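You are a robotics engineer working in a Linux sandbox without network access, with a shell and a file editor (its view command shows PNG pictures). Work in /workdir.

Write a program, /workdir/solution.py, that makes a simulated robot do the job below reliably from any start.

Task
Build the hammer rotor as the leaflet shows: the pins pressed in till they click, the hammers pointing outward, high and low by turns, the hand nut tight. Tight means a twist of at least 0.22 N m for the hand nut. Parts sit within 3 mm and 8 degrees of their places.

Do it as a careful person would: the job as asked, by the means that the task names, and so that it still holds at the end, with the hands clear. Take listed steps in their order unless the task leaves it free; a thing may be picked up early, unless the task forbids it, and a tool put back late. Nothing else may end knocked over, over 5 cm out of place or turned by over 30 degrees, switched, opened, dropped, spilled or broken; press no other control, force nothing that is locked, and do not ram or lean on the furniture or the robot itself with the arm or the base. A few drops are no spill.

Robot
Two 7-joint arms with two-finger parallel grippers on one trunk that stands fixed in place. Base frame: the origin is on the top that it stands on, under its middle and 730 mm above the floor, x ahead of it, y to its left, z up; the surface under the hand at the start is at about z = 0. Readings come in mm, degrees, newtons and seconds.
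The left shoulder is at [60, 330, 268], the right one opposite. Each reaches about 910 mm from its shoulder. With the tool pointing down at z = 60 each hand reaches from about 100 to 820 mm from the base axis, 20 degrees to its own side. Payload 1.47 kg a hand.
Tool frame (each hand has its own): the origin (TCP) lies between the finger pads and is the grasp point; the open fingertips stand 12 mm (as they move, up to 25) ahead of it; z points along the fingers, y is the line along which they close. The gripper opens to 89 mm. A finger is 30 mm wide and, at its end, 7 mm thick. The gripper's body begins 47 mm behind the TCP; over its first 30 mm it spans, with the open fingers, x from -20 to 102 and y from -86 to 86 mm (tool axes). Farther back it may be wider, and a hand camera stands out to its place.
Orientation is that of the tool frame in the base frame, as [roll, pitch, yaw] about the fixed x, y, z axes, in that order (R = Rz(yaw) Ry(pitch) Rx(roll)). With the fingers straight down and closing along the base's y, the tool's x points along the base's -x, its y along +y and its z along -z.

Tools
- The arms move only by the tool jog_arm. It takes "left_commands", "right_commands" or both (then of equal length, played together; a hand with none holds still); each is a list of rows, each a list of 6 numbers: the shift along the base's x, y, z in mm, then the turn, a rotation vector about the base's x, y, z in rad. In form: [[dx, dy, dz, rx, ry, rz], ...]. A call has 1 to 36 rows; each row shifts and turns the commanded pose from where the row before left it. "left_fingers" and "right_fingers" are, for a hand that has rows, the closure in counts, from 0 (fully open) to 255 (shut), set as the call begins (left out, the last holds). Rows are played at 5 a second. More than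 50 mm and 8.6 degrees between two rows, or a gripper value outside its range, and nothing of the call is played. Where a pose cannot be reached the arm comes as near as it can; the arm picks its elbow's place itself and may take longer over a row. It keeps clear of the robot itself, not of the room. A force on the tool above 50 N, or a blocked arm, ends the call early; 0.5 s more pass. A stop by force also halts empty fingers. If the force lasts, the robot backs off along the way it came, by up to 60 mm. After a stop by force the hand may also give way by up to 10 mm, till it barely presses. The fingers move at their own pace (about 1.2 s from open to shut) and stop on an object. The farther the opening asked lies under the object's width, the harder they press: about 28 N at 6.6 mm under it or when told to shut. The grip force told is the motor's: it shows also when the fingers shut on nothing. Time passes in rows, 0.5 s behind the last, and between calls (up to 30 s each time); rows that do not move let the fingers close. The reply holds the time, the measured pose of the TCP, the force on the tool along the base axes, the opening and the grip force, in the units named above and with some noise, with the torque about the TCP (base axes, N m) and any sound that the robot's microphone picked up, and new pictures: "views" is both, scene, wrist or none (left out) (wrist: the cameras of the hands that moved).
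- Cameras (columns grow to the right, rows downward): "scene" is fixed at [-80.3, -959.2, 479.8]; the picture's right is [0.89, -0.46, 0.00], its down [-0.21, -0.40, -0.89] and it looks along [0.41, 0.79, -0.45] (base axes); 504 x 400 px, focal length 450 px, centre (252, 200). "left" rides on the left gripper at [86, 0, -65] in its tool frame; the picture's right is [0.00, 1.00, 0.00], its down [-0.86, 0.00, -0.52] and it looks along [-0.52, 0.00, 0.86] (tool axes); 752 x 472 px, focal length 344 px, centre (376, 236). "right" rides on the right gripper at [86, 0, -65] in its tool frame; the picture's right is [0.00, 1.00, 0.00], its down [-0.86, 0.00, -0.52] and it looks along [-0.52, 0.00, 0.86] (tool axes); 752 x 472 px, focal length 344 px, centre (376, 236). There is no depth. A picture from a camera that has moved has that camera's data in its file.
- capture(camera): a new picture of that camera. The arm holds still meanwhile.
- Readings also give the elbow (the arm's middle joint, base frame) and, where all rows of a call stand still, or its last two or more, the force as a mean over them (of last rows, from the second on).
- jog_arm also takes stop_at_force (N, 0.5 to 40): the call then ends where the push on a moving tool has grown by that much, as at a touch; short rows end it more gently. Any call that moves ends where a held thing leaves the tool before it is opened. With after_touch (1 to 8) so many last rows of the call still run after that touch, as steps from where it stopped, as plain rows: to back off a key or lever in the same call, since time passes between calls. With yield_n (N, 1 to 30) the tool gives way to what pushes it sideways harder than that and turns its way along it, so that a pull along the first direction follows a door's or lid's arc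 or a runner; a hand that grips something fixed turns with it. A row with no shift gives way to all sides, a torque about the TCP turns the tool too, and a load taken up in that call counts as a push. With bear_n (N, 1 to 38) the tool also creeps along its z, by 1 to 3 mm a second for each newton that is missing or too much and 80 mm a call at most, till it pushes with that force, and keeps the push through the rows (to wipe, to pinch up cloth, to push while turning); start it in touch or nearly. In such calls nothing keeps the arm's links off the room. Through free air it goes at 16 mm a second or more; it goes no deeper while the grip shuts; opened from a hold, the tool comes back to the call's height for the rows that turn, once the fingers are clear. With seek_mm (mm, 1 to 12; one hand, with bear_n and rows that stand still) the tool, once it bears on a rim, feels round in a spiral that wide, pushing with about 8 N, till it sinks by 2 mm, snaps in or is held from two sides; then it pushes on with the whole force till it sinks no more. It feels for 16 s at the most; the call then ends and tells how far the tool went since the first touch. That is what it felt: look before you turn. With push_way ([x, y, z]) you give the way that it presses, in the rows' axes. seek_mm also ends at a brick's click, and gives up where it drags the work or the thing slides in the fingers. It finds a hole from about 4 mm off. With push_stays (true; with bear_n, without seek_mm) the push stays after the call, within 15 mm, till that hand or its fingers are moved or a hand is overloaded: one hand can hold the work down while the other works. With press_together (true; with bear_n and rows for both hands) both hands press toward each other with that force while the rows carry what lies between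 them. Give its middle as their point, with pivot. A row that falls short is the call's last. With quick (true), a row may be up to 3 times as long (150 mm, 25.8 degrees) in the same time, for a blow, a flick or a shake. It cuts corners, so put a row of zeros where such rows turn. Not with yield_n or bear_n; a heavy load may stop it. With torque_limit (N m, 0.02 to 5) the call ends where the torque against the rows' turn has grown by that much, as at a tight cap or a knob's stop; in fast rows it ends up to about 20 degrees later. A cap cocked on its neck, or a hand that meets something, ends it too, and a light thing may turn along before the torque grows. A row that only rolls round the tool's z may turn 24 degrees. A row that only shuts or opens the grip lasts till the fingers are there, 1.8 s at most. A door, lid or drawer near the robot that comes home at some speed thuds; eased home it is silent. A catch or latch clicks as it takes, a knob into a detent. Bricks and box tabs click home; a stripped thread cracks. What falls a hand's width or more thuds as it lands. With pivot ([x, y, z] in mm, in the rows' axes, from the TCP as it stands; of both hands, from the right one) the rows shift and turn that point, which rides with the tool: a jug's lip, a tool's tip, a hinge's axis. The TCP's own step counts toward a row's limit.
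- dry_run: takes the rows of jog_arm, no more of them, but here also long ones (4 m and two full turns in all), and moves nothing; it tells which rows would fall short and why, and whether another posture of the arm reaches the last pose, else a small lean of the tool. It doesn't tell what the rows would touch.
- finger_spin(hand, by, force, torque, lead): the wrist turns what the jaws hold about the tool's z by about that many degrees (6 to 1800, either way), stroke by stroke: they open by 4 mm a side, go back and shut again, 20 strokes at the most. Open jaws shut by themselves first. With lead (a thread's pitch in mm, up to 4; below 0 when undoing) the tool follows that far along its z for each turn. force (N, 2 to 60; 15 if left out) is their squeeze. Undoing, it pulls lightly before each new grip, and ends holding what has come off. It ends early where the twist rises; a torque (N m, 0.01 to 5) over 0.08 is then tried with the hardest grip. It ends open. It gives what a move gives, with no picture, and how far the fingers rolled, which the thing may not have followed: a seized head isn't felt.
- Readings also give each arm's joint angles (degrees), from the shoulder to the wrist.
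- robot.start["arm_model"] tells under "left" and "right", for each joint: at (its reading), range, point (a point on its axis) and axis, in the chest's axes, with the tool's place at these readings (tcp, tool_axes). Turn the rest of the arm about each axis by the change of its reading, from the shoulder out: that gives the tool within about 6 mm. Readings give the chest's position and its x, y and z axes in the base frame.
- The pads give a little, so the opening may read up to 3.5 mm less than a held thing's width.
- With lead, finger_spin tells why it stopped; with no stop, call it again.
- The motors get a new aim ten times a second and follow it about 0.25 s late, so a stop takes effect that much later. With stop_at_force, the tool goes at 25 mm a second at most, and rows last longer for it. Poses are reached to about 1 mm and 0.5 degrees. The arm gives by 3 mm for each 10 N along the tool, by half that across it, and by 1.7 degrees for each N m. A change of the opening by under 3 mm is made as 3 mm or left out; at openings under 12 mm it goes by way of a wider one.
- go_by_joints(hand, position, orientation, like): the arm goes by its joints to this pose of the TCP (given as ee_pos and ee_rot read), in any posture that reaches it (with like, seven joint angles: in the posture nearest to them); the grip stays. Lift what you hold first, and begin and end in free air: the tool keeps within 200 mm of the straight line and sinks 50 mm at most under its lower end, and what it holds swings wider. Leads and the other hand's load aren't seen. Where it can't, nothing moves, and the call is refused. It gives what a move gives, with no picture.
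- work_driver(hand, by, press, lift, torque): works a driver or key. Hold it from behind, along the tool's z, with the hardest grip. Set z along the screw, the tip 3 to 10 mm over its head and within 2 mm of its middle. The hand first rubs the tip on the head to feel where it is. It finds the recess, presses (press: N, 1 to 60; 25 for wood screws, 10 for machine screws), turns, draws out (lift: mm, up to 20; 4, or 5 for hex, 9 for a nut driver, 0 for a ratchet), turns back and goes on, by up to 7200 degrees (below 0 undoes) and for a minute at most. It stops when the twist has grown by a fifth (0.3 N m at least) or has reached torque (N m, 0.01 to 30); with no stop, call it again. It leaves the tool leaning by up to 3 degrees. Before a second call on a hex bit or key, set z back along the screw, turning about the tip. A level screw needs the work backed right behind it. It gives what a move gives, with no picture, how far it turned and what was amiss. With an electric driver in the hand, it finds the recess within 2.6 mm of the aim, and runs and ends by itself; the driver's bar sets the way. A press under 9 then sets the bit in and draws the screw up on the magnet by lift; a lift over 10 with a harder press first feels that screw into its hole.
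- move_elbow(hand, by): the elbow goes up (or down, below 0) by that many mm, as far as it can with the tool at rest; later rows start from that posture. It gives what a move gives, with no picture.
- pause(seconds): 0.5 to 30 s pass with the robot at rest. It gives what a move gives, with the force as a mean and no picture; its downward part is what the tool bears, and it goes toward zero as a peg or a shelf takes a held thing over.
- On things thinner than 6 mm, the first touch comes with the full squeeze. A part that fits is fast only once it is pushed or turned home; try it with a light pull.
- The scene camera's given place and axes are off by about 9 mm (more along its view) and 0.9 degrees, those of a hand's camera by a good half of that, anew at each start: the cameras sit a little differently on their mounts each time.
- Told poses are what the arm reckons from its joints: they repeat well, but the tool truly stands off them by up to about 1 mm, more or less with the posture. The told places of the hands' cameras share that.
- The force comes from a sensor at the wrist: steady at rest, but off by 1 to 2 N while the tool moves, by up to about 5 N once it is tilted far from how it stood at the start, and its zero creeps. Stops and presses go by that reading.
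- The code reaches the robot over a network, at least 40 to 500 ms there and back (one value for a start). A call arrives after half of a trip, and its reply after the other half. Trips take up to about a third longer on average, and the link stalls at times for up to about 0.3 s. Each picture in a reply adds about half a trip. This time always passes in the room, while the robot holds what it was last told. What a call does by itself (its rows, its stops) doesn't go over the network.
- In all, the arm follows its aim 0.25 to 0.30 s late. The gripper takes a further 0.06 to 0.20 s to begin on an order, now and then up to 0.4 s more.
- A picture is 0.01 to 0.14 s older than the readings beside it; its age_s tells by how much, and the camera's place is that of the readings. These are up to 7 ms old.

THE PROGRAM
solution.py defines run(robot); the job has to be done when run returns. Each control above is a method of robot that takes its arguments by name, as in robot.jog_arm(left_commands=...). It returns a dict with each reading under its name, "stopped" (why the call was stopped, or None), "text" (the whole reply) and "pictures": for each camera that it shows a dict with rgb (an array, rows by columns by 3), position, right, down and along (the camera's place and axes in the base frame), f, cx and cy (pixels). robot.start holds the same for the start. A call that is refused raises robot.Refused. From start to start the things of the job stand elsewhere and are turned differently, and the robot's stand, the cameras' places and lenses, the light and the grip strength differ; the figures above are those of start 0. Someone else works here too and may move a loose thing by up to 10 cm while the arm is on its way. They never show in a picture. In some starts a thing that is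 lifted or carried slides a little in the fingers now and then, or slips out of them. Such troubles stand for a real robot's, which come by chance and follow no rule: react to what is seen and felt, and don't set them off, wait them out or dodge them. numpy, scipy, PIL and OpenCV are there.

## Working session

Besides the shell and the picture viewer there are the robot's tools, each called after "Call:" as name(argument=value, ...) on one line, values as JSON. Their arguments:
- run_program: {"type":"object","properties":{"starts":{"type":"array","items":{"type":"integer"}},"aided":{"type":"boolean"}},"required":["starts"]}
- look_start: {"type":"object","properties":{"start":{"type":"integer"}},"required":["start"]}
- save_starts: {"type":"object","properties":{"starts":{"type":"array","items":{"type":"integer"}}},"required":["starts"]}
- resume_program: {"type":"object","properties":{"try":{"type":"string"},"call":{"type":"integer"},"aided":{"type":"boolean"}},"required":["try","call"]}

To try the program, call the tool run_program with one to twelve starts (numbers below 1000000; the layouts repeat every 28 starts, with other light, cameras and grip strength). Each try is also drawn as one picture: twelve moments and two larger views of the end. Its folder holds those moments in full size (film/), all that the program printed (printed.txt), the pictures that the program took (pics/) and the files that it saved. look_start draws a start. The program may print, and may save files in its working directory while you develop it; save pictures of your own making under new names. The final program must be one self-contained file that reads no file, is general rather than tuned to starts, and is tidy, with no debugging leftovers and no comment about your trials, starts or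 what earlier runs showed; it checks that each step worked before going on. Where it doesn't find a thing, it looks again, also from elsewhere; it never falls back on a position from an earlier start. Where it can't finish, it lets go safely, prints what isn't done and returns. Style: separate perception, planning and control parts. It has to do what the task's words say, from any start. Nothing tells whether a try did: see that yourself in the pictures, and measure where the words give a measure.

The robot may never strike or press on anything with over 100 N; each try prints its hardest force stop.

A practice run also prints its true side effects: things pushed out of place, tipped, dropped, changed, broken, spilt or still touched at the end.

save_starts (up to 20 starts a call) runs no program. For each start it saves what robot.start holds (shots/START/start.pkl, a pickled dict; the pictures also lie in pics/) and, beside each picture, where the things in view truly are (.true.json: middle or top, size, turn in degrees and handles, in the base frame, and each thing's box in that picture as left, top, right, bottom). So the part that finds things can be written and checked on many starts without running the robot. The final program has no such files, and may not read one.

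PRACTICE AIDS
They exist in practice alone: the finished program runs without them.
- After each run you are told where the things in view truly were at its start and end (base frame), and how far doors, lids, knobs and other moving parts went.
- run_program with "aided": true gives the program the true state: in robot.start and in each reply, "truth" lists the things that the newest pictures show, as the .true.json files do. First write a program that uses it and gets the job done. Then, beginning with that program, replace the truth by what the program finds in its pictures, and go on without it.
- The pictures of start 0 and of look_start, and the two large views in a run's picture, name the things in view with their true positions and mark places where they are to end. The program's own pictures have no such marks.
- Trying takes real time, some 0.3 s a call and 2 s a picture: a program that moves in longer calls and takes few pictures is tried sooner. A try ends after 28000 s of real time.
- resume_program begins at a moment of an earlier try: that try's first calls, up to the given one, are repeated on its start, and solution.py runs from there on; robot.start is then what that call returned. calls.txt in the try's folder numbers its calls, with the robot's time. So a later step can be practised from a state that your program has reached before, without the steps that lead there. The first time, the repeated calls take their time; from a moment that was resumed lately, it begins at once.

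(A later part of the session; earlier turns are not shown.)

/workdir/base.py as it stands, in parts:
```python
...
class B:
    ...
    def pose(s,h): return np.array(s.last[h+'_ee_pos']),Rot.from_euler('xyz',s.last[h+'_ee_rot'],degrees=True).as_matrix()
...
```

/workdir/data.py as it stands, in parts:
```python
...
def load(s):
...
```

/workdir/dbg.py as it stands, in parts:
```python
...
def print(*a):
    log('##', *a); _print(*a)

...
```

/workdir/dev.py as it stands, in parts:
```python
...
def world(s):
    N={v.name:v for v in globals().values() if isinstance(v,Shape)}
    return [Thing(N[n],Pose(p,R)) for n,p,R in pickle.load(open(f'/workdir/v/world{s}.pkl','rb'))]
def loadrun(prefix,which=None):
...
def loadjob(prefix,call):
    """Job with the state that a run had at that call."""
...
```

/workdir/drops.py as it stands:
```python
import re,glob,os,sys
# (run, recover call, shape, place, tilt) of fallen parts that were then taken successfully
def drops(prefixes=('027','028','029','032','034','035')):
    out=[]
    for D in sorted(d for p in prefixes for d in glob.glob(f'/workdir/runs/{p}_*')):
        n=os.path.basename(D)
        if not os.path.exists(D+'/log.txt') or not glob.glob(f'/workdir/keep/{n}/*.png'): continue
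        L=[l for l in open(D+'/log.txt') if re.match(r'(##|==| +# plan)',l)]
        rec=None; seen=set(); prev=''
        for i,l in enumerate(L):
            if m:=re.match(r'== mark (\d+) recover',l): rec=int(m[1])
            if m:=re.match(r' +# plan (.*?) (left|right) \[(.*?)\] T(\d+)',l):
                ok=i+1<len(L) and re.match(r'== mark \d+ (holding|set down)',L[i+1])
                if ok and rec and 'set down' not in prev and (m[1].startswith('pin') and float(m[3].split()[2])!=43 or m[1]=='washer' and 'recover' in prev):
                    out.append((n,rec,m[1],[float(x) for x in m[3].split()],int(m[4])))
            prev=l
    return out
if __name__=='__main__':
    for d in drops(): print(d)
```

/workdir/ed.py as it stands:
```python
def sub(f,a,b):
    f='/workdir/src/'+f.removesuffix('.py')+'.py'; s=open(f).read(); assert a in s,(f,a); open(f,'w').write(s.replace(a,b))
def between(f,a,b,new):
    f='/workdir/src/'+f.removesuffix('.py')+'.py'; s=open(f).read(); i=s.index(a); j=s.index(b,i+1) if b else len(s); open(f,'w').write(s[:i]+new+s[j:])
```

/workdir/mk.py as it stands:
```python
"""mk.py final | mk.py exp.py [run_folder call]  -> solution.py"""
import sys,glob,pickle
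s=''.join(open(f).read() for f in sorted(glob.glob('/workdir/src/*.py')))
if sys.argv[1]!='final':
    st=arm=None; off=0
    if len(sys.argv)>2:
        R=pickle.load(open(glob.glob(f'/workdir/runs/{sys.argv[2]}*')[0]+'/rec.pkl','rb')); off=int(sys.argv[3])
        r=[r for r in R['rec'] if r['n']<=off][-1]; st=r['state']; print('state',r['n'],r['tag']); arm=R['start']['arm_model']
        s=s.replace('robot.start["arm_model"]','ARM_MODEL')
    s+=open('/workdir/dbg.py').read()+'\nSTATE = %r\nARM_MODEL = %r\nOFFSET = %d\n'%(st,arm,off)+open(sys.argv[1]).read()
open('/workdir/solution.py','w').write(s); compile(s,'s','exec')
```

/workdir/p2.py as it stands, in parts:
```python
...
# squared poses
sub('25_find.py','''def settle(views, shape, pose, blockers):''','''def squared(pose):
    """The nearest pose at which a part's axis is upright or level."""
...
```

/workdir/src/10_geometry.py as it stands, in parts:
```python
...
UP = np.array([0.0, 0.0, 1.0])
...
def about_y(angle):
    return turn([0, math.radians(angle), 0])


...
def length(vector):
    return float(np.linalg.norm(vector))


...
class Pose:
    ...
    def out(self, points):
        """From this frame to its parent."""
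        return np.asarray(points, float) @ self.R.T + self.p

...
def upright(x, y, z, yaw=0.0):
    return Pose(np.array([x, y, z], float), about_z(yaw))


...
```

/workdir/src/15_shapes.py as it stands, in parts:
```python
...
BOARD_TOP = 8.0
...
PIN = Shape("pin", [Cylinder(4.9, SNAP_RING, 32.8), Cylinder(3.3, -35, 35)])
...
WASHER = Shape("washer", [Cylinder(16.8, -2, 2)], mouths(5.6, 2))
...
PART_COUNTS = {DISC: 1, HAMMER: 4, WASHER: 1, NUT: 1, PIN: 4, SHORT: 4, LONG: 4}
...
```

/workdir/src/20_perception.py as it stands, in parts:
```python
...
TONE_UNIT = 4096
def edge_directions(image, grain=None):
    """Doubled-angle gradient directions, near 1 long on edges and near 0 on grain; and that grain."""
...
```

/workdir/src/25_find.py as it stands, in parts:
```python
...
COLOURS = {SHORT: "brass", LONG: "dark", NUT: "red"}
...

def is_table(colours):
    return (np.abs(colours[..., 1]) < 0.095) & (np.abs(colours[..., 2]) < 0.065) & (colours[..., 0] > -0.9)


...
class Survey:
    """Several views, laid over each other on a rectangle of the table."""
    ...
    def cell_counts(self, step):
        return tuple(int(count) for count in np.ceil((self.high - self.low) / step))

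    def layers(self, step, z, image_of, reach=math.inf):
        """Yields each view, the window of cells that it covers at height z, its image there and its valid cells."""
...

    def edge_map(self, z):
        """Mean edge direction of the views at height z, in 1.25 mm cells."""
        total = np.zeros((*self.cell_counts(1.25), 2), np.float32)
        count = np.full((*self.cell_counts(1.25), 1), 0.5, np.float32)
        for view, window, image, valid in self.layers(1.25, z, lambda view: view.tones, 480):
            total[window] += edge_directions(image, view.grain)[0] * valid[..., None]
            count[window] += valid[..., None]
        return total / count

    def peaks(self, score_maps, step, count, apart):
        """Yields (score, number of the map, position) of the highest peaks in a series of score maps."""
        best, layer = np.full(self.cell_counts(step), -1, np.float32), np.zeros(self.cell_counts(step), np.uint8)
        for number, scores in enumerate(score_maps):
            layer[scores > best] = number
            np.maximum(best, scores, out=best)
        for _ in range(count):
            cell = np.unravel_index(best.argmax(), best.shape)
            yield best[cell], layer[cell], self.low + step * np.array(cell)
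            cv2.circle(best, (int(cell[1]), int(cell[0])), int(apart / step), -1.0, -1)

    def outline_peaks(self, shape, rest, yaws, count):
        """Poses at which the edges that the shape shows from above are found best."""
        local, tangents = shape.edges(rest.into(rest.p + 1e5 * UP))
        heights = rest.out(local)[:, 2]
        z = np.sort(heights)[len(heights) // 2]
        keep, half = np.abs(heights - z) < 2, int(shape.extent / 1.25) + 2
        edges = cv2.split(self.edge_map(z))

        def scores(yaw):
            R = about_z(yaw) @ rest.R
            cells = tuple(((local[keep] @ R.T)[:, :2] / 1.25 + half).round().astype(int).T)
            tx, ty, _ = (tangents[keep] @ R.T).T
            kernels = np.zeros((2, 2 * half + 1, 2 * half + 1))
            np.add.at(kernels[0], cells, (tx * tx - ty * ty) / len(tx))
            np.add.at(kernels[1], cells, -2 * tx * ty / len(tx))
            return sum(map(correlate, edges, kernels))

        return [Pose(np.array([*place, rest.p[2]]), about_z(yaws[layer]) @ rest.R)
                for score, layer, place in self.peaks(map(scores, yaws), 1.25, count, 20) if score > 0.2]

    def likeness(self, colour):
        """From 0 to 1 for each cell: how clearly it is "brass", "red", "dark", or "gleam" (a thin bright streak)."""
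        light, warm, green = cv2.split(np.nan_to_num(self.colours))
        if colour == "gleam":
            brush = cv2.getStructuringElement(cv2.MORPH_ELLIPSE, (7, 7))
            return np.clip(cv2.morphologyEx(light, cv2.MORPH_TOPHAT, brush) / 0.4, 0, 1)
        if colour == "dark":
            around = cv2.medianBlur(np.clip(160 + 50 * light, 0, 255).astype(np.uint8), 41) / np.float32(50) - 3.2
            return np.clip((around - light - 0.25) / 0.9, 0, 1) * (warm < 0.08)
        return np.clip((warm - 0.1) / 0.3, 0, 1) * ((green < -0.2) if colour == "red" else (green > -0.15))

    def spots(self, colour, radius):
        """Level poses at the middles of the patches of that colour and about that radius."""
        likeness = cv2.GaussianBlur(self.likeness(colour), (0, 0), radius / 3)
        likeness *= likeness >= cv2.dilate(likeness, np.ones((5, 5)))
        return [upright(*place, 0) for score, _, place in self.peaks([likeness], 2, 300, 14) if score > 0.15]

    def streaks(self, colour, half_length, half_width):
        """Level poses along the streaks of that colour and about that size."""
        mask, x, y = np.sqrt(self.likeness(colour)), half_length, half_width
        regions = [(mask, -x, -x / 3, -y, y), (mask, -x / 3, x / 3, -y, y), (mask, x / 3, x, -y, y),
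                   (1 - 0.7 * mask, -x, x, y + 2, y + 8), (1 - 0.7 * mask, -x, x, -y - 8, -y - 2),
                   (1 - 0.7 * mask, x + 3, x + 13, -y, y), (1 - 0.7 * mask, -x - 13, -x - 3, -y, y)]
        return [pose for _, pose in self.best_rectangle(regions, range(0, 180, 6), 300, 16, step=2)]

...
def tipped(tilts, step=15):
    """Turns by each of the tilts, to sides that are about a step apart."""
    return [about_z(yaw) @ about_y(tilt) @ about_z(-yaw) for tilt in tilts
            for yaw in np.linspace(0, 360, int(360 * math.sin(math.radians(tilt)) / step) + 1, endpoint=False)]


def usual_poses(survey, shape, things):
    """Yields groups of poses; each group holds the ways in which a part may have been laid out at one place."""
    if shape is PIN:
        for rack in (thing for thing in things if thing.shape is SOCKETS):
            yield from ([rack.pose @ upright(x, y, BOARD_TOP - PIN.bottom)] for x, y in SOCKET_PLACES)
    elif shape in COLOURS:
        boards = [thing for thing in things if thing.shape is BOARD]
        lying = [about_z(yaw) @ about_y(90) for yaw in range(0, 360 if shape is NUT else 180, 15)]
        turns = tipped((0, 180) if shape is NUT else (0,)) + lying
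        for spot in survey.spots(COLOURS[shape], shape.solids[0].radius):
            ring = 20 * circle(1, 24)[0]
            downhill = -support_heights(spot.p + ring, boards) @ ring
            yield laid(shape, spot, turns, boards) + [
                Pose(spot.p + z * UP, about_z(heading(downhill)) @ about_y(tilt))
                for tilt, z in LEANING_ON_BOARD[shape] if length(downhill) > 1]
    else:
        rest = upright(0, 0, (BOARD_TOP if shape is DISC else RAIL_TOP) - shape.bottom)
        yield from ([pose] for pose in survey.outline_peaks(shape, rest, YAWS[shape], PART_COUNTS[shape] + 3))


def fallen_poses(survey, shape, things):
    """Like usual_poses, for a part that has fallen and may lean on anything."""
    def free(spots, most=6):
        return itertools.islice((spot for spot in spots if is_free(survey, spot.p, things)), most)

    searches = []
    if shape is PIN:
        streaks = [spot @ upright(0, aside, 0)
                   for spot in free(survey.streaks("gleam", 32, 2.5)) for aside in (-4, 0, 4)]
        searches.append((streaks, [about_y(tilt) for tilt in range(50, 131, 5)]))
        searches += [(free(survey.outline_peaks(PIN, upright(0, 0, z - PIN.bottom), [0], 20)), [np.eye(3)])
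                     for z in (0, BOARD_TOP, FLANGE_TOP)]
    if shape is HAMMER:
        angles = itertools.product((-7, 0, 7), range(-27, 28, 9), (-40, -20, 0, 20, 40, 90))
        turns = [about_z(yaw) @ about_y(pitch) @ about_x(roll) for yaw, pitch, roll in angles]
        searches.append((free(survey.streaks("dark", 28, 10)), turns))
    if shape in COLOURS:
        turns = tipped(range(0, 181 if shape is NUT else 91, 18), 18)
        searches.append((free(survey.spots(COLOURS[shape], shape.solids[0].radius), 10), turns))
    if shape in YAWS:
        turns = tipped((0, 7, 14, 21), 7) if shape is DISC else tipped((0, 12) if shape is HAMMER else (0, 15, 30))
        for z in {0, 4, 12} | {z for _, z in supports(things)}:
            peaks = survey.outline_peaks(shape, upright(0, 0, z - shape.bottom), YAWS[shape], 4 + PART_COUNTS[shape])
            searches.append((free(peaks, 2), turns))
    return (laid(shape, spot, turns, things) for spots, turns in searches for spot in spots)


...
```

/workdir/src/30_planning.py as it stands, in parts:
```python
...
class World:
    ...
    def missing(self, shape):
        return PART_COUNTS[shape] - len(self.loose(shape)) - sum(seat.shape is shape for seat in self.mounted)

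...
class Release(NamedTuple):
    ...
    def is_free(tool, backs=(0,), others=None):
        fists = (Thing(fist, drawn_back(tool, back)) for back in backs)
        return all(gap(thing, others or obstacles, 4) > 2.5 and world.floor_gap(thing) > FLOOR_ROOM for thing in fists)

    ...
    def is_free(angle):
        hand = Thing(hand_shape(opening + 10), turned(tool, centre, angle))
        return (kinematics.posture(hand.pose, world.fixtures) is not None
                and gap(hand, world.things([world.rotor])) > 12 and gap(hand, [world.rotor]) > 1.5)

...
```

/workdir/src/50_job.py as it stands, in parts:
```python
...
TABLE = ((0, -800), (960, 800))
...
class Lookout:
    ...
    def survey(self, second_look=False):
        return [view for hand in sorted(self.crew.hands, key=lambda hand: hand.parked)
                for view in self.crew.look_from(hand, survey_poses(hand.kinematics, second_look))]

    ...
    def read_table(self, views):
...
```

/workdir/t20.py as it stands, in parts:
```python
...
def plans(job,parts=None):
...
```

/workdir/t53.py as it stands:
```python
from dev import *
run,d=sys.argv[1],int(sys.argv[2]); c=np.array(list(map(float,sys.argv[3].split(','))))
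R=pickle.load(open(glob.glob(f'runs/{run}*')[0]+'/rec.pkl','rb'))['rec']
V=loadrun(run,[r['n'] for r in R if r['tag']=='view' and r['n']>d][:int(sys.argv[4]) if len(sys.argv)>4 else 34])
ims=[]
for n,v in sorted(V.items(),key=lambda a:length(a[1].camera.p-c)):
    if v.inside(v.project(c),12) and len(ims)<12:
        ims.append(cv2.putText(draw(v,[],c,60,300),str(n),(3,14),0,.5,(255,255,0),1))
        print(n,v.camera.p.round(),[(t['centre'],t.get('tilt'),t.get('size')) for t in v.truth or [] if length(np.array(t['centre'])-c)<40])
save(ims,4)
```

```bash
cd /workdir && nproc; free -g | head -2; sed -n '/^class View/,/^def agreement/p' src/20_perception.py | head -70; cat > t56.py <<'E'
from dev import *
from drops import drops
def case(run,d,cnt=22):
    R=pickle.load(open(glob.glob(f'runs/{run}*')[0]+'/rec.pkl','rb'))['rec']
    V=list(loadrun(run,[r['n'] for r in R if r['tag']=='view' and r['n']>d][:cnt]).values())
    job=loadjob(run,d); return Survey(V,*TABLE),job.world.things()
def mean_map(S,step,z,feature):
    total=np.zeros(S.cell_counts(step),np.float32); count=total+0.5
    for view,window,image,valid in S.layers(step,z,lambda v:v.tones,480):
        total[window]+=feature(view,image)*valid; count[window]+=valid
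    return total/count
brush=cv2.getStructuringElement(cv2.MORPH_ELLIPSE,(7,7))
def tophat(view,image): return np.clip(cv2.morphologyEx(image[...,0]/np.float32(TONE_UNIT),cv2.MORPH_TOPHAT,brush)/0.4,0,1)
if __name__=='__main__':
  for run,d,name,c,T in drops():
    if not name.startswith('pin') or T<45: continue
    S,things=case(run,d); c=np.array(c); things=[t for t in things if not(t.shape is PIN and length(t.pose.p-c)<30)]
    def rank(spots):
        f=[s for s in spots if is_free(S,s.p,things)]
        return next(((k,int(length((s.p-c)[:2]))) for k,s in enumerate(f) if length((s.p-c)[:2])<12),None)
    old=S.likeness; out=[rank(S.streaks('gleam',32,2.5))]
    ms=[mean_map(S,2,z,tophat) for z in (10,18)]
    for m in ms+[np.maximum(*ms),mean_map(S,2,14,tophat)]:
        S.likeness=lambda c:m; out.append(rank(S.streaks('gleam',32,2.5)))
    for z in (5,13): out.append(rank(S.outline_peaks(PIN,Pose(z*UP,about_y(90)),range(0,180,5),100)))
    print(run,d,c,T,out,flush=True)
E
python3 t56.py
```

```text
2
               total        used        free      shared  buff/cache   available
Mem:               3           0           0           0           3           3
class View:
    """One picture of a hand camera, with the pose and the opening of that hand."""

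    def __init__(self, picture, mount, tool, opening):
        self.told = Pose(np.array(picture["position"], float), Rotation.from_matrix(
            np.column_stack([picture["right"], picture["down"], picture["along"]])).as_matrix())
        self.focal, self.centre = picture["f"], np.array([picture["cx"], picture["cy"]]) - 0.5
        self.mount, self.tool, self.opening = mount, tool, opening
        self.fingers = Thing(finger_shape(opening), tool)
        rgb = cv2.GaussianBlur(np.asarray(picture["rgb"], np.float32)[..., :3], (0, 0), 0.8)
        self.size = np.array(rgb.shape[1::-1])
        self.tones = cv2.transform(np.log(rgb + 25), TONE_UNIT * TONES).astype(np.int16)
        direction, self.grain = edge_directions(self.tones)
        self.direction = (128.5 + 127 * direction).astype(np.uint8)

    @property
    def camera(self):
        return self.told @ self.mount.error

    def project(self, points):
        local = self.camera.into(points)
        return self.centre + self.focal * local[..., :2] / np.maximum(local[..., 2:], 1.0)

    def ray(self, pixels):
        """Directions in the base frame in which those pixels look."""
        plane = (np.asarray(pixels, float) - self.centre) / self.focal
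        return np.concatenate([plane, np.ones_like(plane[..., :1])], -1) @ self.camera.R.T

    def on_level(self, pixels, z):
        """Points at height z that those pixels show."""
        ray, eye = self.ray(pixels), self.camera.p
        return eye + ray * ((z - eye[2]) / np.minimum(ray[..., 2:], -1e-3))

    def inside(self, pixels, border=3):
        return np.all((pixels >= border) & (pixels < self.size - 1 - border), axis=-1)

    def silhouette(self, thing):
        """Mask of the pixels that the thing covers."""
        mask = np.zeros(self.tones.shape[:2], np.uint8)
        for solid in thing.shape.solids:
            points = thing.pose.out(solid.surface())
            points = points[self.camera.into(points)[:, 2] > 10]
            if len(points) > 2:
                cv2.fillConvexPoly(mask, cv2.convexHull(self.project(points).round().astype(np.int32)), 1)
        return mask > 0

    def free_of_fingers(self):
        return ~self.silhouette(Thing(finger_shape(self.opening, 2.5 if self.mount.known else 9), self.tool))

    def colours(self):
        """Lightness, warmth and greenness as logarithms, with the table top at zero."""
        rgb = np.exp(cv2.transform(self.tones.astype(np.float32), np.linalg.inv(TONE_UNIT * TONES))) - 25
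        red, green, blue = cv2.split(np.log(cv2.GaussianBlur(rgb, (0, 0), 0.6) + 4))
        colours = cv2.merge([(red + green + blue) / 3, red - blue, green - (red + blue) / 2])
        seen = colours[::3, ::3][self.free_of_fingers()[::3, ::3]]
        seen = seen[seen[:, 0] > np.median(seen[:, 0]) - 0.6]
        low, high = np.percentile(seen[:, 1], [72, 92])
        return colours - np.median(seen[(seen[:, 1] >= low) & (seen[:, 1] <= high)], 0)

    def outline(self, shape, pose, blockers=()):
        """Visible edge points of a shape: in its own frame, as pixels, and their normals in the picture."""
        eye = self.camera.p
        local, tangent = shape.edges(pose.into(eye))
        points = pose.out(local)
        pixels, ahead = self.project(np.stack([points, pose.out(local + 0.5 * tangent)]))
        keep = self.inside(pixels)
        sight = pose.p - eye
        for other in (self.fingers, *blockers):
            along = np.clip((other.pose.p - eye) @ sight / (sight @ sight), 0, 1)
            if keep.any() and length(eye + along * sight - other.pose.p) < other.shape.extent + shape.extent:
032_start300 998 [152.  14.   5.] 90 [(0, 5), (0, 7), None, (1, 5), (0, 11), (16, 8), (1, 9)]
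035_start324 98 [ 430. -227.    5.] 90 [(0, 3), (0, 2), (1, 5), (0, 2), (0, 3), (15, 2), (10, 3)]
035_start325 1038 [472. 254.  13.] 90 [(0, 5), (0, 2), (0, 2), (0, 2), (0, 2), (26, 5), (0, 2)]
035_start326 116 [409. 200.  13.] 90 [(0, 5), (0, 2), (0, 1), (0, 1), (0, 1), (8, 3), (0, 1)]
035_start326 229 [411. 198.  13.] 90 [(0, 5), (0, 3), (0, 1), (0, 1), (0, 3), (4, 3), (0, 0)]
035_start327 182 [403.  79.   4.] 90 [(0, 4), (0, 4), (2, 5), (1, 3), (1, 3), (9, 3), (6, 2)]
035_start327 182 [343. 240.  13.] 90 [(35, 4), (0, 4), (0, 2), (0, 2), (0, 2), (16, 2), (0, 6)]
035_start328 181 [403.  51.   9.] 81 [(0, 3), (0, 3), (0, 5), (0, 3), (0, 3), (17, 5), (7, 2)]
035_start328 181 [496.  11.   5.] 90 [None, None, None, None, None, None, None]
035_start330 101 [443.  90.   5.] 90 [(0, 1), (0, 1), (2, 3), (0, 1), (0, 2), (6, 3), (0, 2)]
035_start330 245 [534. -94.   5.] 90 [(0, 2), (0, 4), (0, 4), (0, 4), (0, 4), (14, 4), (2, 4)]
035_start330 360 [536.  10.   5.] 90 [(0, 2), (0, 2), (0, 2), (0, 2), (0, 2), (15, 0), (0, 6)]
035_start331 192 [493. -14.   5.] 90 [(0, 4), (0, 4), (0, 4), (0, 4), (0, 4), (4, 6), (0, 6)]
035_start333 98 [438. 127.   5.] 90 [(3, 5), (0, 3), (16, 3), (0, 3), (2, 3), (18, 1), (16, 1)]
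035_start334 294 [315. -40.   5.] 90 [(0, 3), (0, 3), (1, 7), (0, 3), (0, 5), (6, 1), (0, 3)]
035_start334 294 [440. 105.  13.] 90 [(0, 3), (1, 3), (0, 2), (0, 2), (0, 3), (62, 1), (28, 2)]
```

```bash
cd /workdir && cat > t57.py <<'E'
from t56 import *
def strength(k):
    return lambda view,image: np.linalg.norm(edge_directions(image,k*view.grain)[0],axis=2)
cases=[('035_start329',844,[463,15,17]),('035_start329',965,[463,15,17]),('032_start304',629,[360,-528,15]),('032_start304',425,[360,-528,15])]+[(r,d,c) for r,d,n,c,T in drops() if n=='washer' or T<45]
for run,d,c in cases:
    S,things=case(run,d); c=np.array(c,float); things=[t for t in things if not(t.shape in(PIN,WASHER) and length(t.pose.p-c)<30)]
    out=[]
    for k in (1,3):
        m=mean_map(S,2,17,strength(k))
        for mm in (cv2.GaussianBlur(m,(0,0),3),cv2.GaussianBlur(m,(0,0),3)-cv2.GaussianBlur(m,(0,0),10)):
            f=[p for s,_,p in S.peaks([mm],2,300,20) if is_free(S,np.append(p,0),things)]
            out.append(next(((k,int(length(p-c[:2]))) for k,p in enumerate(f) if length(p-c[:2])<18),None))
    print(run,d,c,out,flush=True)
E
python3 t57.py; python3 t53.py 032_start304 629 360,-528,15 | head -2
```

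```text
035_start329 844 [463.  15.  17.] [(4, 3), (26, 3), (4, 4), (4, 4)]
035_start329 965 [463.  15.  17.] [(4, 3), (26, 1), (5, 3), (4, 1)]
032_start304 629 [ 360. -528.   15.] [(4, 10), (0, 14), (4, 10), (4, 12)]
032_start304 425 [ 360. -528.   15.] [(4, 10), (0, 16), (4, 10), (4, 14)]
032_start300 896 [ 248. -469.   19.] [None, None, None, None]
032_start304 1124 [ 353. -533.   14.] [(13, 1), (93, 1), (6, 1), (7, 1)]
035_start325 101 [423.  24.  35.] [(13, 2), (46, 6), (24, 11), (28, 6)]
035_start325 1580 [ 373. -364.   10.] [(26, 2), (120, 1), (6, 16), (19, 2)]
035_start326 983 [ 365. -419.   17.] [(51, 1), (146, 17), (7, 1), (30, 1)]
035_start327 891 [ 343. -424.   17.] [(55, 2), (179, 1), (10, 1), (40, 1)]
035_start328 753 [ 407. -353.   10.] [(13, 3), (6, 3), (7, 3), (4, 3)]
035_start331 650 [ 390. -268.    2.] [(71, 7), (43, 11), (56, 4), (24, 6)]
035_start333 884 [843.   1.  16.] [(85, 1), (105, 15), (26, 1), (45, 1)]
035_start335 834 [ 399. -233.    2.] [(99, 5), None, (65, 3), (128, 3)]
640 [ 227. -578.  283.] []
637 [ 486. -617.  283.] []
```

View /workdir/v/a.png

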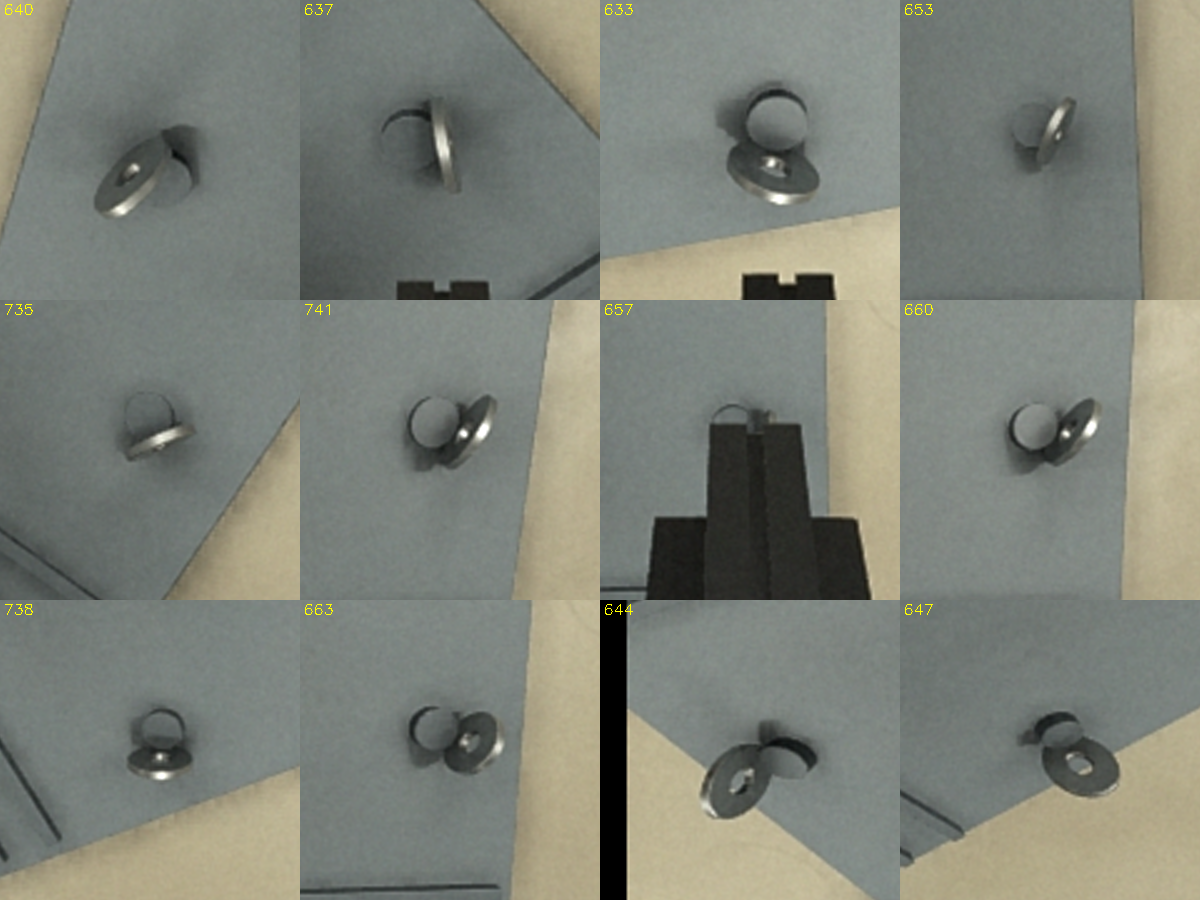

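```bash
cd /workdir && cat > e.py <<'E'
from ed import *
between('25_find.py','    def edge_map(self, z):','    def peaks(','''    def mean_map(self, step, z, feature, channels=1):
        """Mean over the views, laid on height z in cells of that step, of feature(image, grain)."""
        total = np.zeros((*self.cell_counts(step), channels), np.float32)
        count = np.full((*self.cell_counts(step), 1), 0.5, np.float32)
        for view, window, image, valid in self.layers(step, z, lambda view: view.tones, 480):
            total[window] += np.atleast_3d(feature(image, view.grain)) * valid[..., None]
            count[window] += valid[..., None]
        return (total / count).squeeze()

''')
sub('25_find.py','cv2.split(self.edge_map(z))','cv2.split(self.mean_map(1.25, z, lambda image, grain: edge_directions(image, grain)[0], 2))')
sub('25_find.py','''        """From 0 to 1 for each cell: how clearly it is "brass", "red", "dark", or "gleam" (a thin bright streak)."""
        light, warm, green = cv2.split(np.nan_to_num(self.colours))
        if colour == "gleam":
            brush = cv2.getStructuringElement(cv2.MORPH_ELLIPSE, (7, 7))
            return np.clip(cv2.morphologyEx(light, cv2.MORPH_TOPHAT, brush) / 0.4, 0, 1)
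''','''        """From 0 to 1 for each cell: how "brass", "red" or "dark" it is, how "busy" with edges, or its "gleam"."""
        if colour == "gleam":
            return np.maximum(*(self.mean_map(2, floor + 10, bright_lines) for floor in (0, BOARD_TOP)))
        if colour == "busy":
            return self.mean_map(2, 17, sharp_edges)
        light, warm, green = cv2.split(np.nan_to_num(self.colours))
''')
sub('25_find.py','def is_table(colours):','''def bright_lines(image, _):
    brush = cv2.getStructuringElement(cv2.MORPH_ELLIPSE, (7, 7))
    return np.clip(cv2.morphologyEx(image[..., 0], cv2.MORPH_TOPHAT, brush) / (0.4 * TONE_UNIT), 0, 1)


def sharp_edges(image, grain):
    return np.linalg.norm(edge_directions(image, 3 * grain)[0], axis=2)


def is_table(colours):''')
sub('25_find.py','''        streaks = [spot @ upright(0, aside, 0)
                   for spot in free(survey.streaks("gleam", 32, 2.5)) for aside in (-4, 0, 4)]
''','''        streaks = [spot @ upright(0, aside, 0)
                   for spot in free(survey.streaks("gleam", 32, 2.5)) for aside in (-4, 0, 4)]
        outlines = survey.outline_peaks(PIN, Pose(12 * UP, about_y(90)), range(0, 180, 5), 60)
        streaks += [Pose(pose.p, pose.R @ about_y(-90)) for pose in free(outlines, 4)]
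''')
sub('25_find.py','''    if shape in COLOURS:
        turns = tipped(range(0, 181''','''    if shape is WASHER:
        searches.append((free(survey.spots("busy", 9), 12), tipped(range(0, 91, 18), 18)))
    if shape in COLOURS:
        turns = tipped(range(0, 181''')
E
PYTHONPATH=. python3 e.py; grep -n "edge_map\|def peaks" src/*.py
cat > t58.py <<'E'
from t34 import *
from drops import drops
cases=[('035_start329',844,'washer',[463,15,17],90),('032_start304',629,'washer',[360,-528,25],90),('032_start304',425,'washer',[360,-528,25],90),('035_start325',355,'pin',[472,254,13],90),('035_start325',961,'pin',[472,254,13],90)]+drops()
for run,d,name,c,T in cases[int(sys.argv[1])::2]:
    job=loadjob(run,d)
    for h in job.hands: h.load=None
    R=pickle.load(open(glob.glob(f'runs/{run}*')[0]+'/rec.pkl','rb'))['rec']
    V=list(loadrun(run,[r['n'] for r in R if r['tag']=='view' and r['n']>d][:22]).values())
    t=time.time(); job.lookout.read_table(V); sh=PIN if name[0]=='p' else WASHER
    P=[p for p in job.world.parts if p.shape is sh and abs(p.pose.p[2]-43)>1]
    print(run,d,c,T,'t%d'%(time.time()-t),[(p.pose.p.round(),round(p.pose.tilt)) for p in P],{s.name:job.world.missing(s) for s in PART_COUNTS if job.world.missing(s)},plans(job,P) if T==90 and sh is WASHER else '',flush=True)
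E
(python3 t58.py 0 > v/o0.txt 2>&1 &) ; timeout 560 python3 t58.py 1 > v/o1.txt 2>&1; cat v/o0.txt v/o1.txt
```

```text
src/25_find.py:107:    def peaks(self, score_maps, step, count, apart):
035_start329 844 [463, 15, 17] 90 t28 [(array([463.,  15.,  16.]), 90)] {} washe [463, 15, 16] T90 Rr4 1s
032_start304 425 [360, -528, 25] 90 t31 [(array([ 367., -532.,   25.]), 90)] {} washe [367, -532, 25] T90 Rr4 1s
035_start325 961 [472, 254, 13] 90 t57 [(array([472., 256.,  13.]), 90)] {} 
032_start300 998 [152.0, 14.0, 5.0] 90 t50 [(array([152.,  14.,   5.]), 90)] {} 
035_start324 98 [430.0, -227.0, 5.0] 90 t28 [(array([ 429., -227.,    5.]), 90)] {} 
035_start325 1038 [472.0, 254.0, 13.0] 90 t62 [(array([472., 257.,  13.]), 90)] {} 
035_start326 116 [409.0, 200.0, 13.0] 90 t19 [(array([409., 200.,  13.]), 90)] {} 
035_start326 983 [365.0, -419.0, 17.0] 0 t8 [(array([ 365., -419.,   17.]), 0)] {} 
035_start327 182 [343.0, 240.0, 13.0] 90 t19 [(array([343., 243.,  13.]), 90), (array([403.,  79.,   5.]), 90)] {} 
035_start328 181 [403.0, 51.0, 9.0] 81 t27 [(array([403.,  51.,   9.]), 81)] {} 
035_start328 753 [407.0, -353.0, 10.0] 0 t7 [(array([ 407., -353.,   10.]), 0)] {} 
032_start304 629 [360, -528, 25] 90 t29 [(array([ 368., -532.,   25.]), 90)] {} washe [368, -532, 25] T90 Rr4 1s
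035_start325 355 [472, 254, 13] 90 t50 [(array([472., 256.,  13.]), 90)] {} 
032_start300 896 [248.0, -469.0, 19.0] 0 t55 [(array([151.,  14.,   5.]), 90)] {} 
032_start304 1124 [353.0, -533.0, 14.0] 13 t9 [(array([ 353., -533.,   14.]), 13)] {} 
035_start325 101 [423.0, 24.0, 35.0] 0 t17 [(array([423.,  24.,  35.]), 0)] {} 
035_start325 1580 [373.0, -364.0, 10.0] 0 t24 [(array([ 373., -364.,   10.]), 0)] {} 
035_start326 229 [411.0, 198.0, 13.0] 90 t19 [(array([411., 198.,  13.]), 90)] {} 
035_start327 182 [403.0, 79.0, 4.0] 90 t19 [(array([343., 243.,  13.]), 90), (array([403.,  79.,   5.]), 90)] {} 
035_start327 891 [343.0, -424.0, 17.0] 0 t9 [(array([ 343., -424.,   17.]), 0)] {} 
035_start328 181 [496.0, 11.0, 5.0] 90 t30 [(array([403.,  51.,   9.]), 81)] {} 
035_start330 101 [443.0, 90.0, 5.0] 90 t18 [(array([443.,  90.,   5.]), 90)] {} 
035_start330 360 [536.0, 10.0, 5.0] 90 t20 [(array([537.,  10.,   5.]), 90)] {} 
035_start331 650 [390.0, -268.0, 2.0] 0 t24 [(array([ 390., -268.,    2.]), 0)] {} 
035_start333 884 [843.0, 1.0, 16.0] 0 t8 [(array([843.,   1.,  16.]), 0)] {} 
035_start334 294 [440.0, 105.0, 13.0] 90 t28 [(array([315., -40.,   5.]), 90), (array([441., 104.,  13.]), 90)] {} 
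```

```bash
cd /workdir && sleep 100; tail -5 v/o0.txt; python3 - <<'E'
import pickle,glob,numpy as np
for run,a,b,c in (('035_start325',355,1120,(472,254,13)),('035_start327',182,330,(343,240,13)),('035_start334',294,420,(440,105,13))):
    R=pickle.load(open(f'runs/{run}/rec.pkl','rb'))['rec']
    print(run,{tuple(t['centre']) for r in R if a<r['n']<b for t in r.get('truth') or [] if 'pin' in t['name'] and np.linalg.norm(np.array(t['centre'])-c)<15})
E
./lg 035_start325 | grep -A4 "plan pin 4 left \[472" | grep track | cut -c1-200;  ./lg 035_start327 | grep -A4 "plan pin 4 left \[343" | grep track | cut -c1-200
```

```text
035_start330 245 [534.0, -94.0, 5.0] 90 t28 [(array([534., -94.,   5.]), 90)] {} 
035_start331 192 [493.0, -14.0, 5.0] 90 t8 [(array([493., -14.,   5.]), 90)] {} 
035_start333 98 [438.0, 127.0, 5.0] 90 t32 [(array([438., 128.,   5.]), 90)] {} 
035_start334 294 [315.0, -40.0, 5.0] 90 t25 [(array([315., -40.,   5.]), 90), (array([441., 104.,  13.]), 90)] {} 
035_start335 834 [399.0, -233.0, 2.0] 0 t24 [(array([ 399., -233.,    2.]), 0)] {} 
035_start325 set()
035_start327 set()
035_start334 set()
  # track pin [-1.1  0.4  0. ] [ 0.  -0.   0.5] q0.99 n102 TRUE-est [ -57.3 -347.1   29.2] y-174.0 T0
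  # track pin [0.5 1.9 0. ] [-0.  -0.   0.9] q0.84 n102 TRUE-est [  26.8 -329.5   28.2] y76.0 T1
```

```bash
cd /workdir && for s in 324 335; do ./lg 035_start$s | grep -B9 -A1 "cannot bring" | cut -c1-200; echo; done; ./lg 035_start333 | grep -E "^(##|==| +# (plan|no plan))" | grep -B2 -A4 "no washer" | cut -c1-150; cat full.py; python3 mk.py full.py 035_start329 844
```

```text
809 t1590 {left 14} [248.0 600.5 370.2] [-179.9 0.2 54.9] F [1.1 -0.6 -0.6] T [0.06 0.17 0.01] w 0.0 21.6 ez326  | 
811 t1593 {right 10 f107} [363.0 -380.9 107.1] [178.8 1.8 -20.4] F [-0.3 0.3 0.7] T [-0.06 -0.06 0.0] w 51.6 0.0 ez560  | 
  # plan rotor disc right [ 360. -382.   14.] T1 direct lean1 [ 0.    0.   24.45] cost0.0
812 t1594 {right 1 views: wrist} [363.1 -381.1 107.6] [178.8 1.7 -20.4] F [-0.3 0.0 0.6] T [-0.02 -0.07 0.0] w 51.6 0.2 ez559  | 
  # track rotor disc [ 0.4 -0.3  0. ] [0.  0.  0.3] q0.50 n311 TRUE-est [-0.5 -0.  -1.9] y85.0 T0
813 t1598 {right 18 stop_at_force: 6} [361.5 -381.7 37.2] [178.8 1.7 -20.4] F [-0.5 0.4 0.6] T [-0.07 -0.09 0.0] w 51.6 0.2 ez564  | 
814 t1600 {right 1 f255} [361.4 -381.7 37.3] [178.8 1.7 -20.4] F [-0.4 0.4 0.4] T [-0.12 -0.04 0.01] w 34.8 28.4 ez564  | 
815 t1601 {right 4} [360.9 -382.0 67.2] [178.8 1.7 -20.4] F [-0.3 0.2 -2.3] T [-0.05 -0.07 0.0] w 34.8 28.4 ez564  | 
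== mark 815 holding rotor disc wall1954
## rotor disc: the hand cannot bring it to its seat
== mark 815 recover wall1954

180 t374 {right 25 f153} [70.2 140.1 96.4] [-179.8 0.0 129.1] F [0.4 0.1 0.3] T [0.01 0.05 0.0] w 35.6 0.0 ez541  | 
  # plan lower spacer 4 right [ 71. 141.   5.] T0 direct lean0 [ 0.    0.   22.18] cost0.0
181 t375 {right 1 views: wrist} [70.3 139.9 96.6] [-179.9 0.0 129.1] F [0.2 0.1 0.3] T [0.0 0.04 0.0] w 35.6 0.0 ez541  | 
  # track short spacer [-0.4  0.4  0. ] [ 0.  0. -0.] q0.89 n66 TRUE-est [ 0.7 -0.5  0. ] y-3.0 T0
182 t380 {right 18 stop_at_force: 6} [69.6 140.3 26.2] [-179.9 0.0 129.1] F [0.5 0.0 0.3] T [0.02 0.07 0.0] w 35.6 0.0 ez515  | 
183 t381 {right 1 f255} [69.5 140.2 26.2] [-179.9 0.0 129.1] F [0.3 0.0 0.5] T [0.0 0.05 0.0] w 20.1 26.8 ez515  | 
184 t383 {right 4} [70.3 140.2 57.1] [-179.9 0.0 129.1] F [0.1 0.4 0.1] T [-0.04 0.02 0.01] w 20.1 27.1 ez527  | 
== mark 184 holding lower spacer 4 wall473
185 dry_run {right 25} right hand would fall short: row 4 5 6 7 8 9 10 11 12 13 14 15 16 17 18 19 20 21 22 23 24 25 (row 4: the arm would meet the other arm; short by 17.0 mm and 6.0 degrees; another 
## lower spacer 4: the hand cannot bring it to its seat
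== mark 185 recover wall474

== mark 884 done rotor disc wall2159
  # no plan washer
## washer: no washer is to be seen
== mark 884 recover wall2159
  # plan washer left [843.   1.  16.] T0 RESTAGE lean35 [-8.52  0.   21.08] cost8.2
== mark 968 set down wall2337
  # plan washer left [580. 170.   2.] T0 direct lean0 [ 0.   0.  23.9] cost9.9
def main(job):
    try:
        job.build(); print('built')
    except Mishap as m:
        print(m, job.undone())
    job.clear_hands()
state 844 recover
```

Call:
resume_program(try="035_start329", call=844, aided=true)

```text
start 329: the program ran to its end; ended at 2142 s after 199 calls; force stops 0; side effects: none; picture: runs/036_start329/film.png
truly, at the start (base frame, mm): rotor hub middle [438.0, 174.0, 53.0], turned 99.0 degrees; short spacer middle [234.0, 446.0, 13.0], turned -106.0 degrees; mill hammer middle [279.0, -85.0, 19.0], turned 4.0 degrees; long spacer middle [396.0, 334.0, 23.0], turned -60.0 degrees; long spacer middle [329.0, 343.0, 23.0], turned -61.0 degrees; mill hammer middle [283.0, -141.0, 19.0], turned 1.0 degrees; short spacer middle [219.0, 380.0, 13.0], turned -11.0 degrees; short spacer middle [233.0, 341.0, 13.0], turned 126.0 degrees; mill hammer middle [287.0, -197.0, 19.0], turned 2.0 degrees; long spacer middle [495.0, 377.0, 23.0], turned 124.0 degrees; long spacer middle [315.0, 561.0, 23.0], turned -8.0 degrees; mill hammer middle [291.0, -253.0, 19.0], turned 6.0 degrees; short spacer middle [272.0, 520.0, 13.0], turned 54.0 degrees; rotor disc middle [454.0, -27.0, 19.0], turned -132.0 degrees; rotor washer middle [400.0, -231.0, 17.0], turned -86.0 degrees; hammer pin middle [450.0, 534.0, 43.0], turned -90.0 degrees
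truly, at the end (base frame, mm): rotor hub middle [438.0, 174.0, 53.0], turned 96.0 degrees; mill hammer middle [432.0, 233.0, 32.0], turned -83.0 degrees; long spacer middle [480.0, 178.0, 33.0], turned -63.0 degrees; long spacer middle [397.0, 170.0, 33.0], turned 138.0 degrees; mill hammer middle [446.0, 115.0, 32.0], turned -81.0 degrees; mill hammer middle [379.0, 167.0, 52.0], turned 7.0 degrees; long spacer middle [435.0, 216.0, 51.0], turned -172.0 degrees; long spacer middle [443.0, 132.0, 51.0], turned -75.0 degrees; mill hammer middle [499.0, 179.0, 52.0], turned 4.0 degrees; rotor disc middle [439.0, 174.0, 79.0], turned -84.0 degrees; rotor washer middle [439.0, 174.0, 93.0], turned -151.0 degrees; hammer pin middle [397.0, 170.0, 41.0], turned 94.0 degrees; hammer pin middle [434.0, 216.0, 41.0], turned -32.0 degrees; hammer pin middle [480.0, 179.0, 41.0], turned -95.0 degrees; hand nut middle [438.0, 174.0, 103.0], turned -155.0 degrees; sample jar middle [82.0, -810.0, 165.0], turned 179.0 degrees
washer: no washer is to be seen
The hand nut withstood 0.39 N m.
built
```

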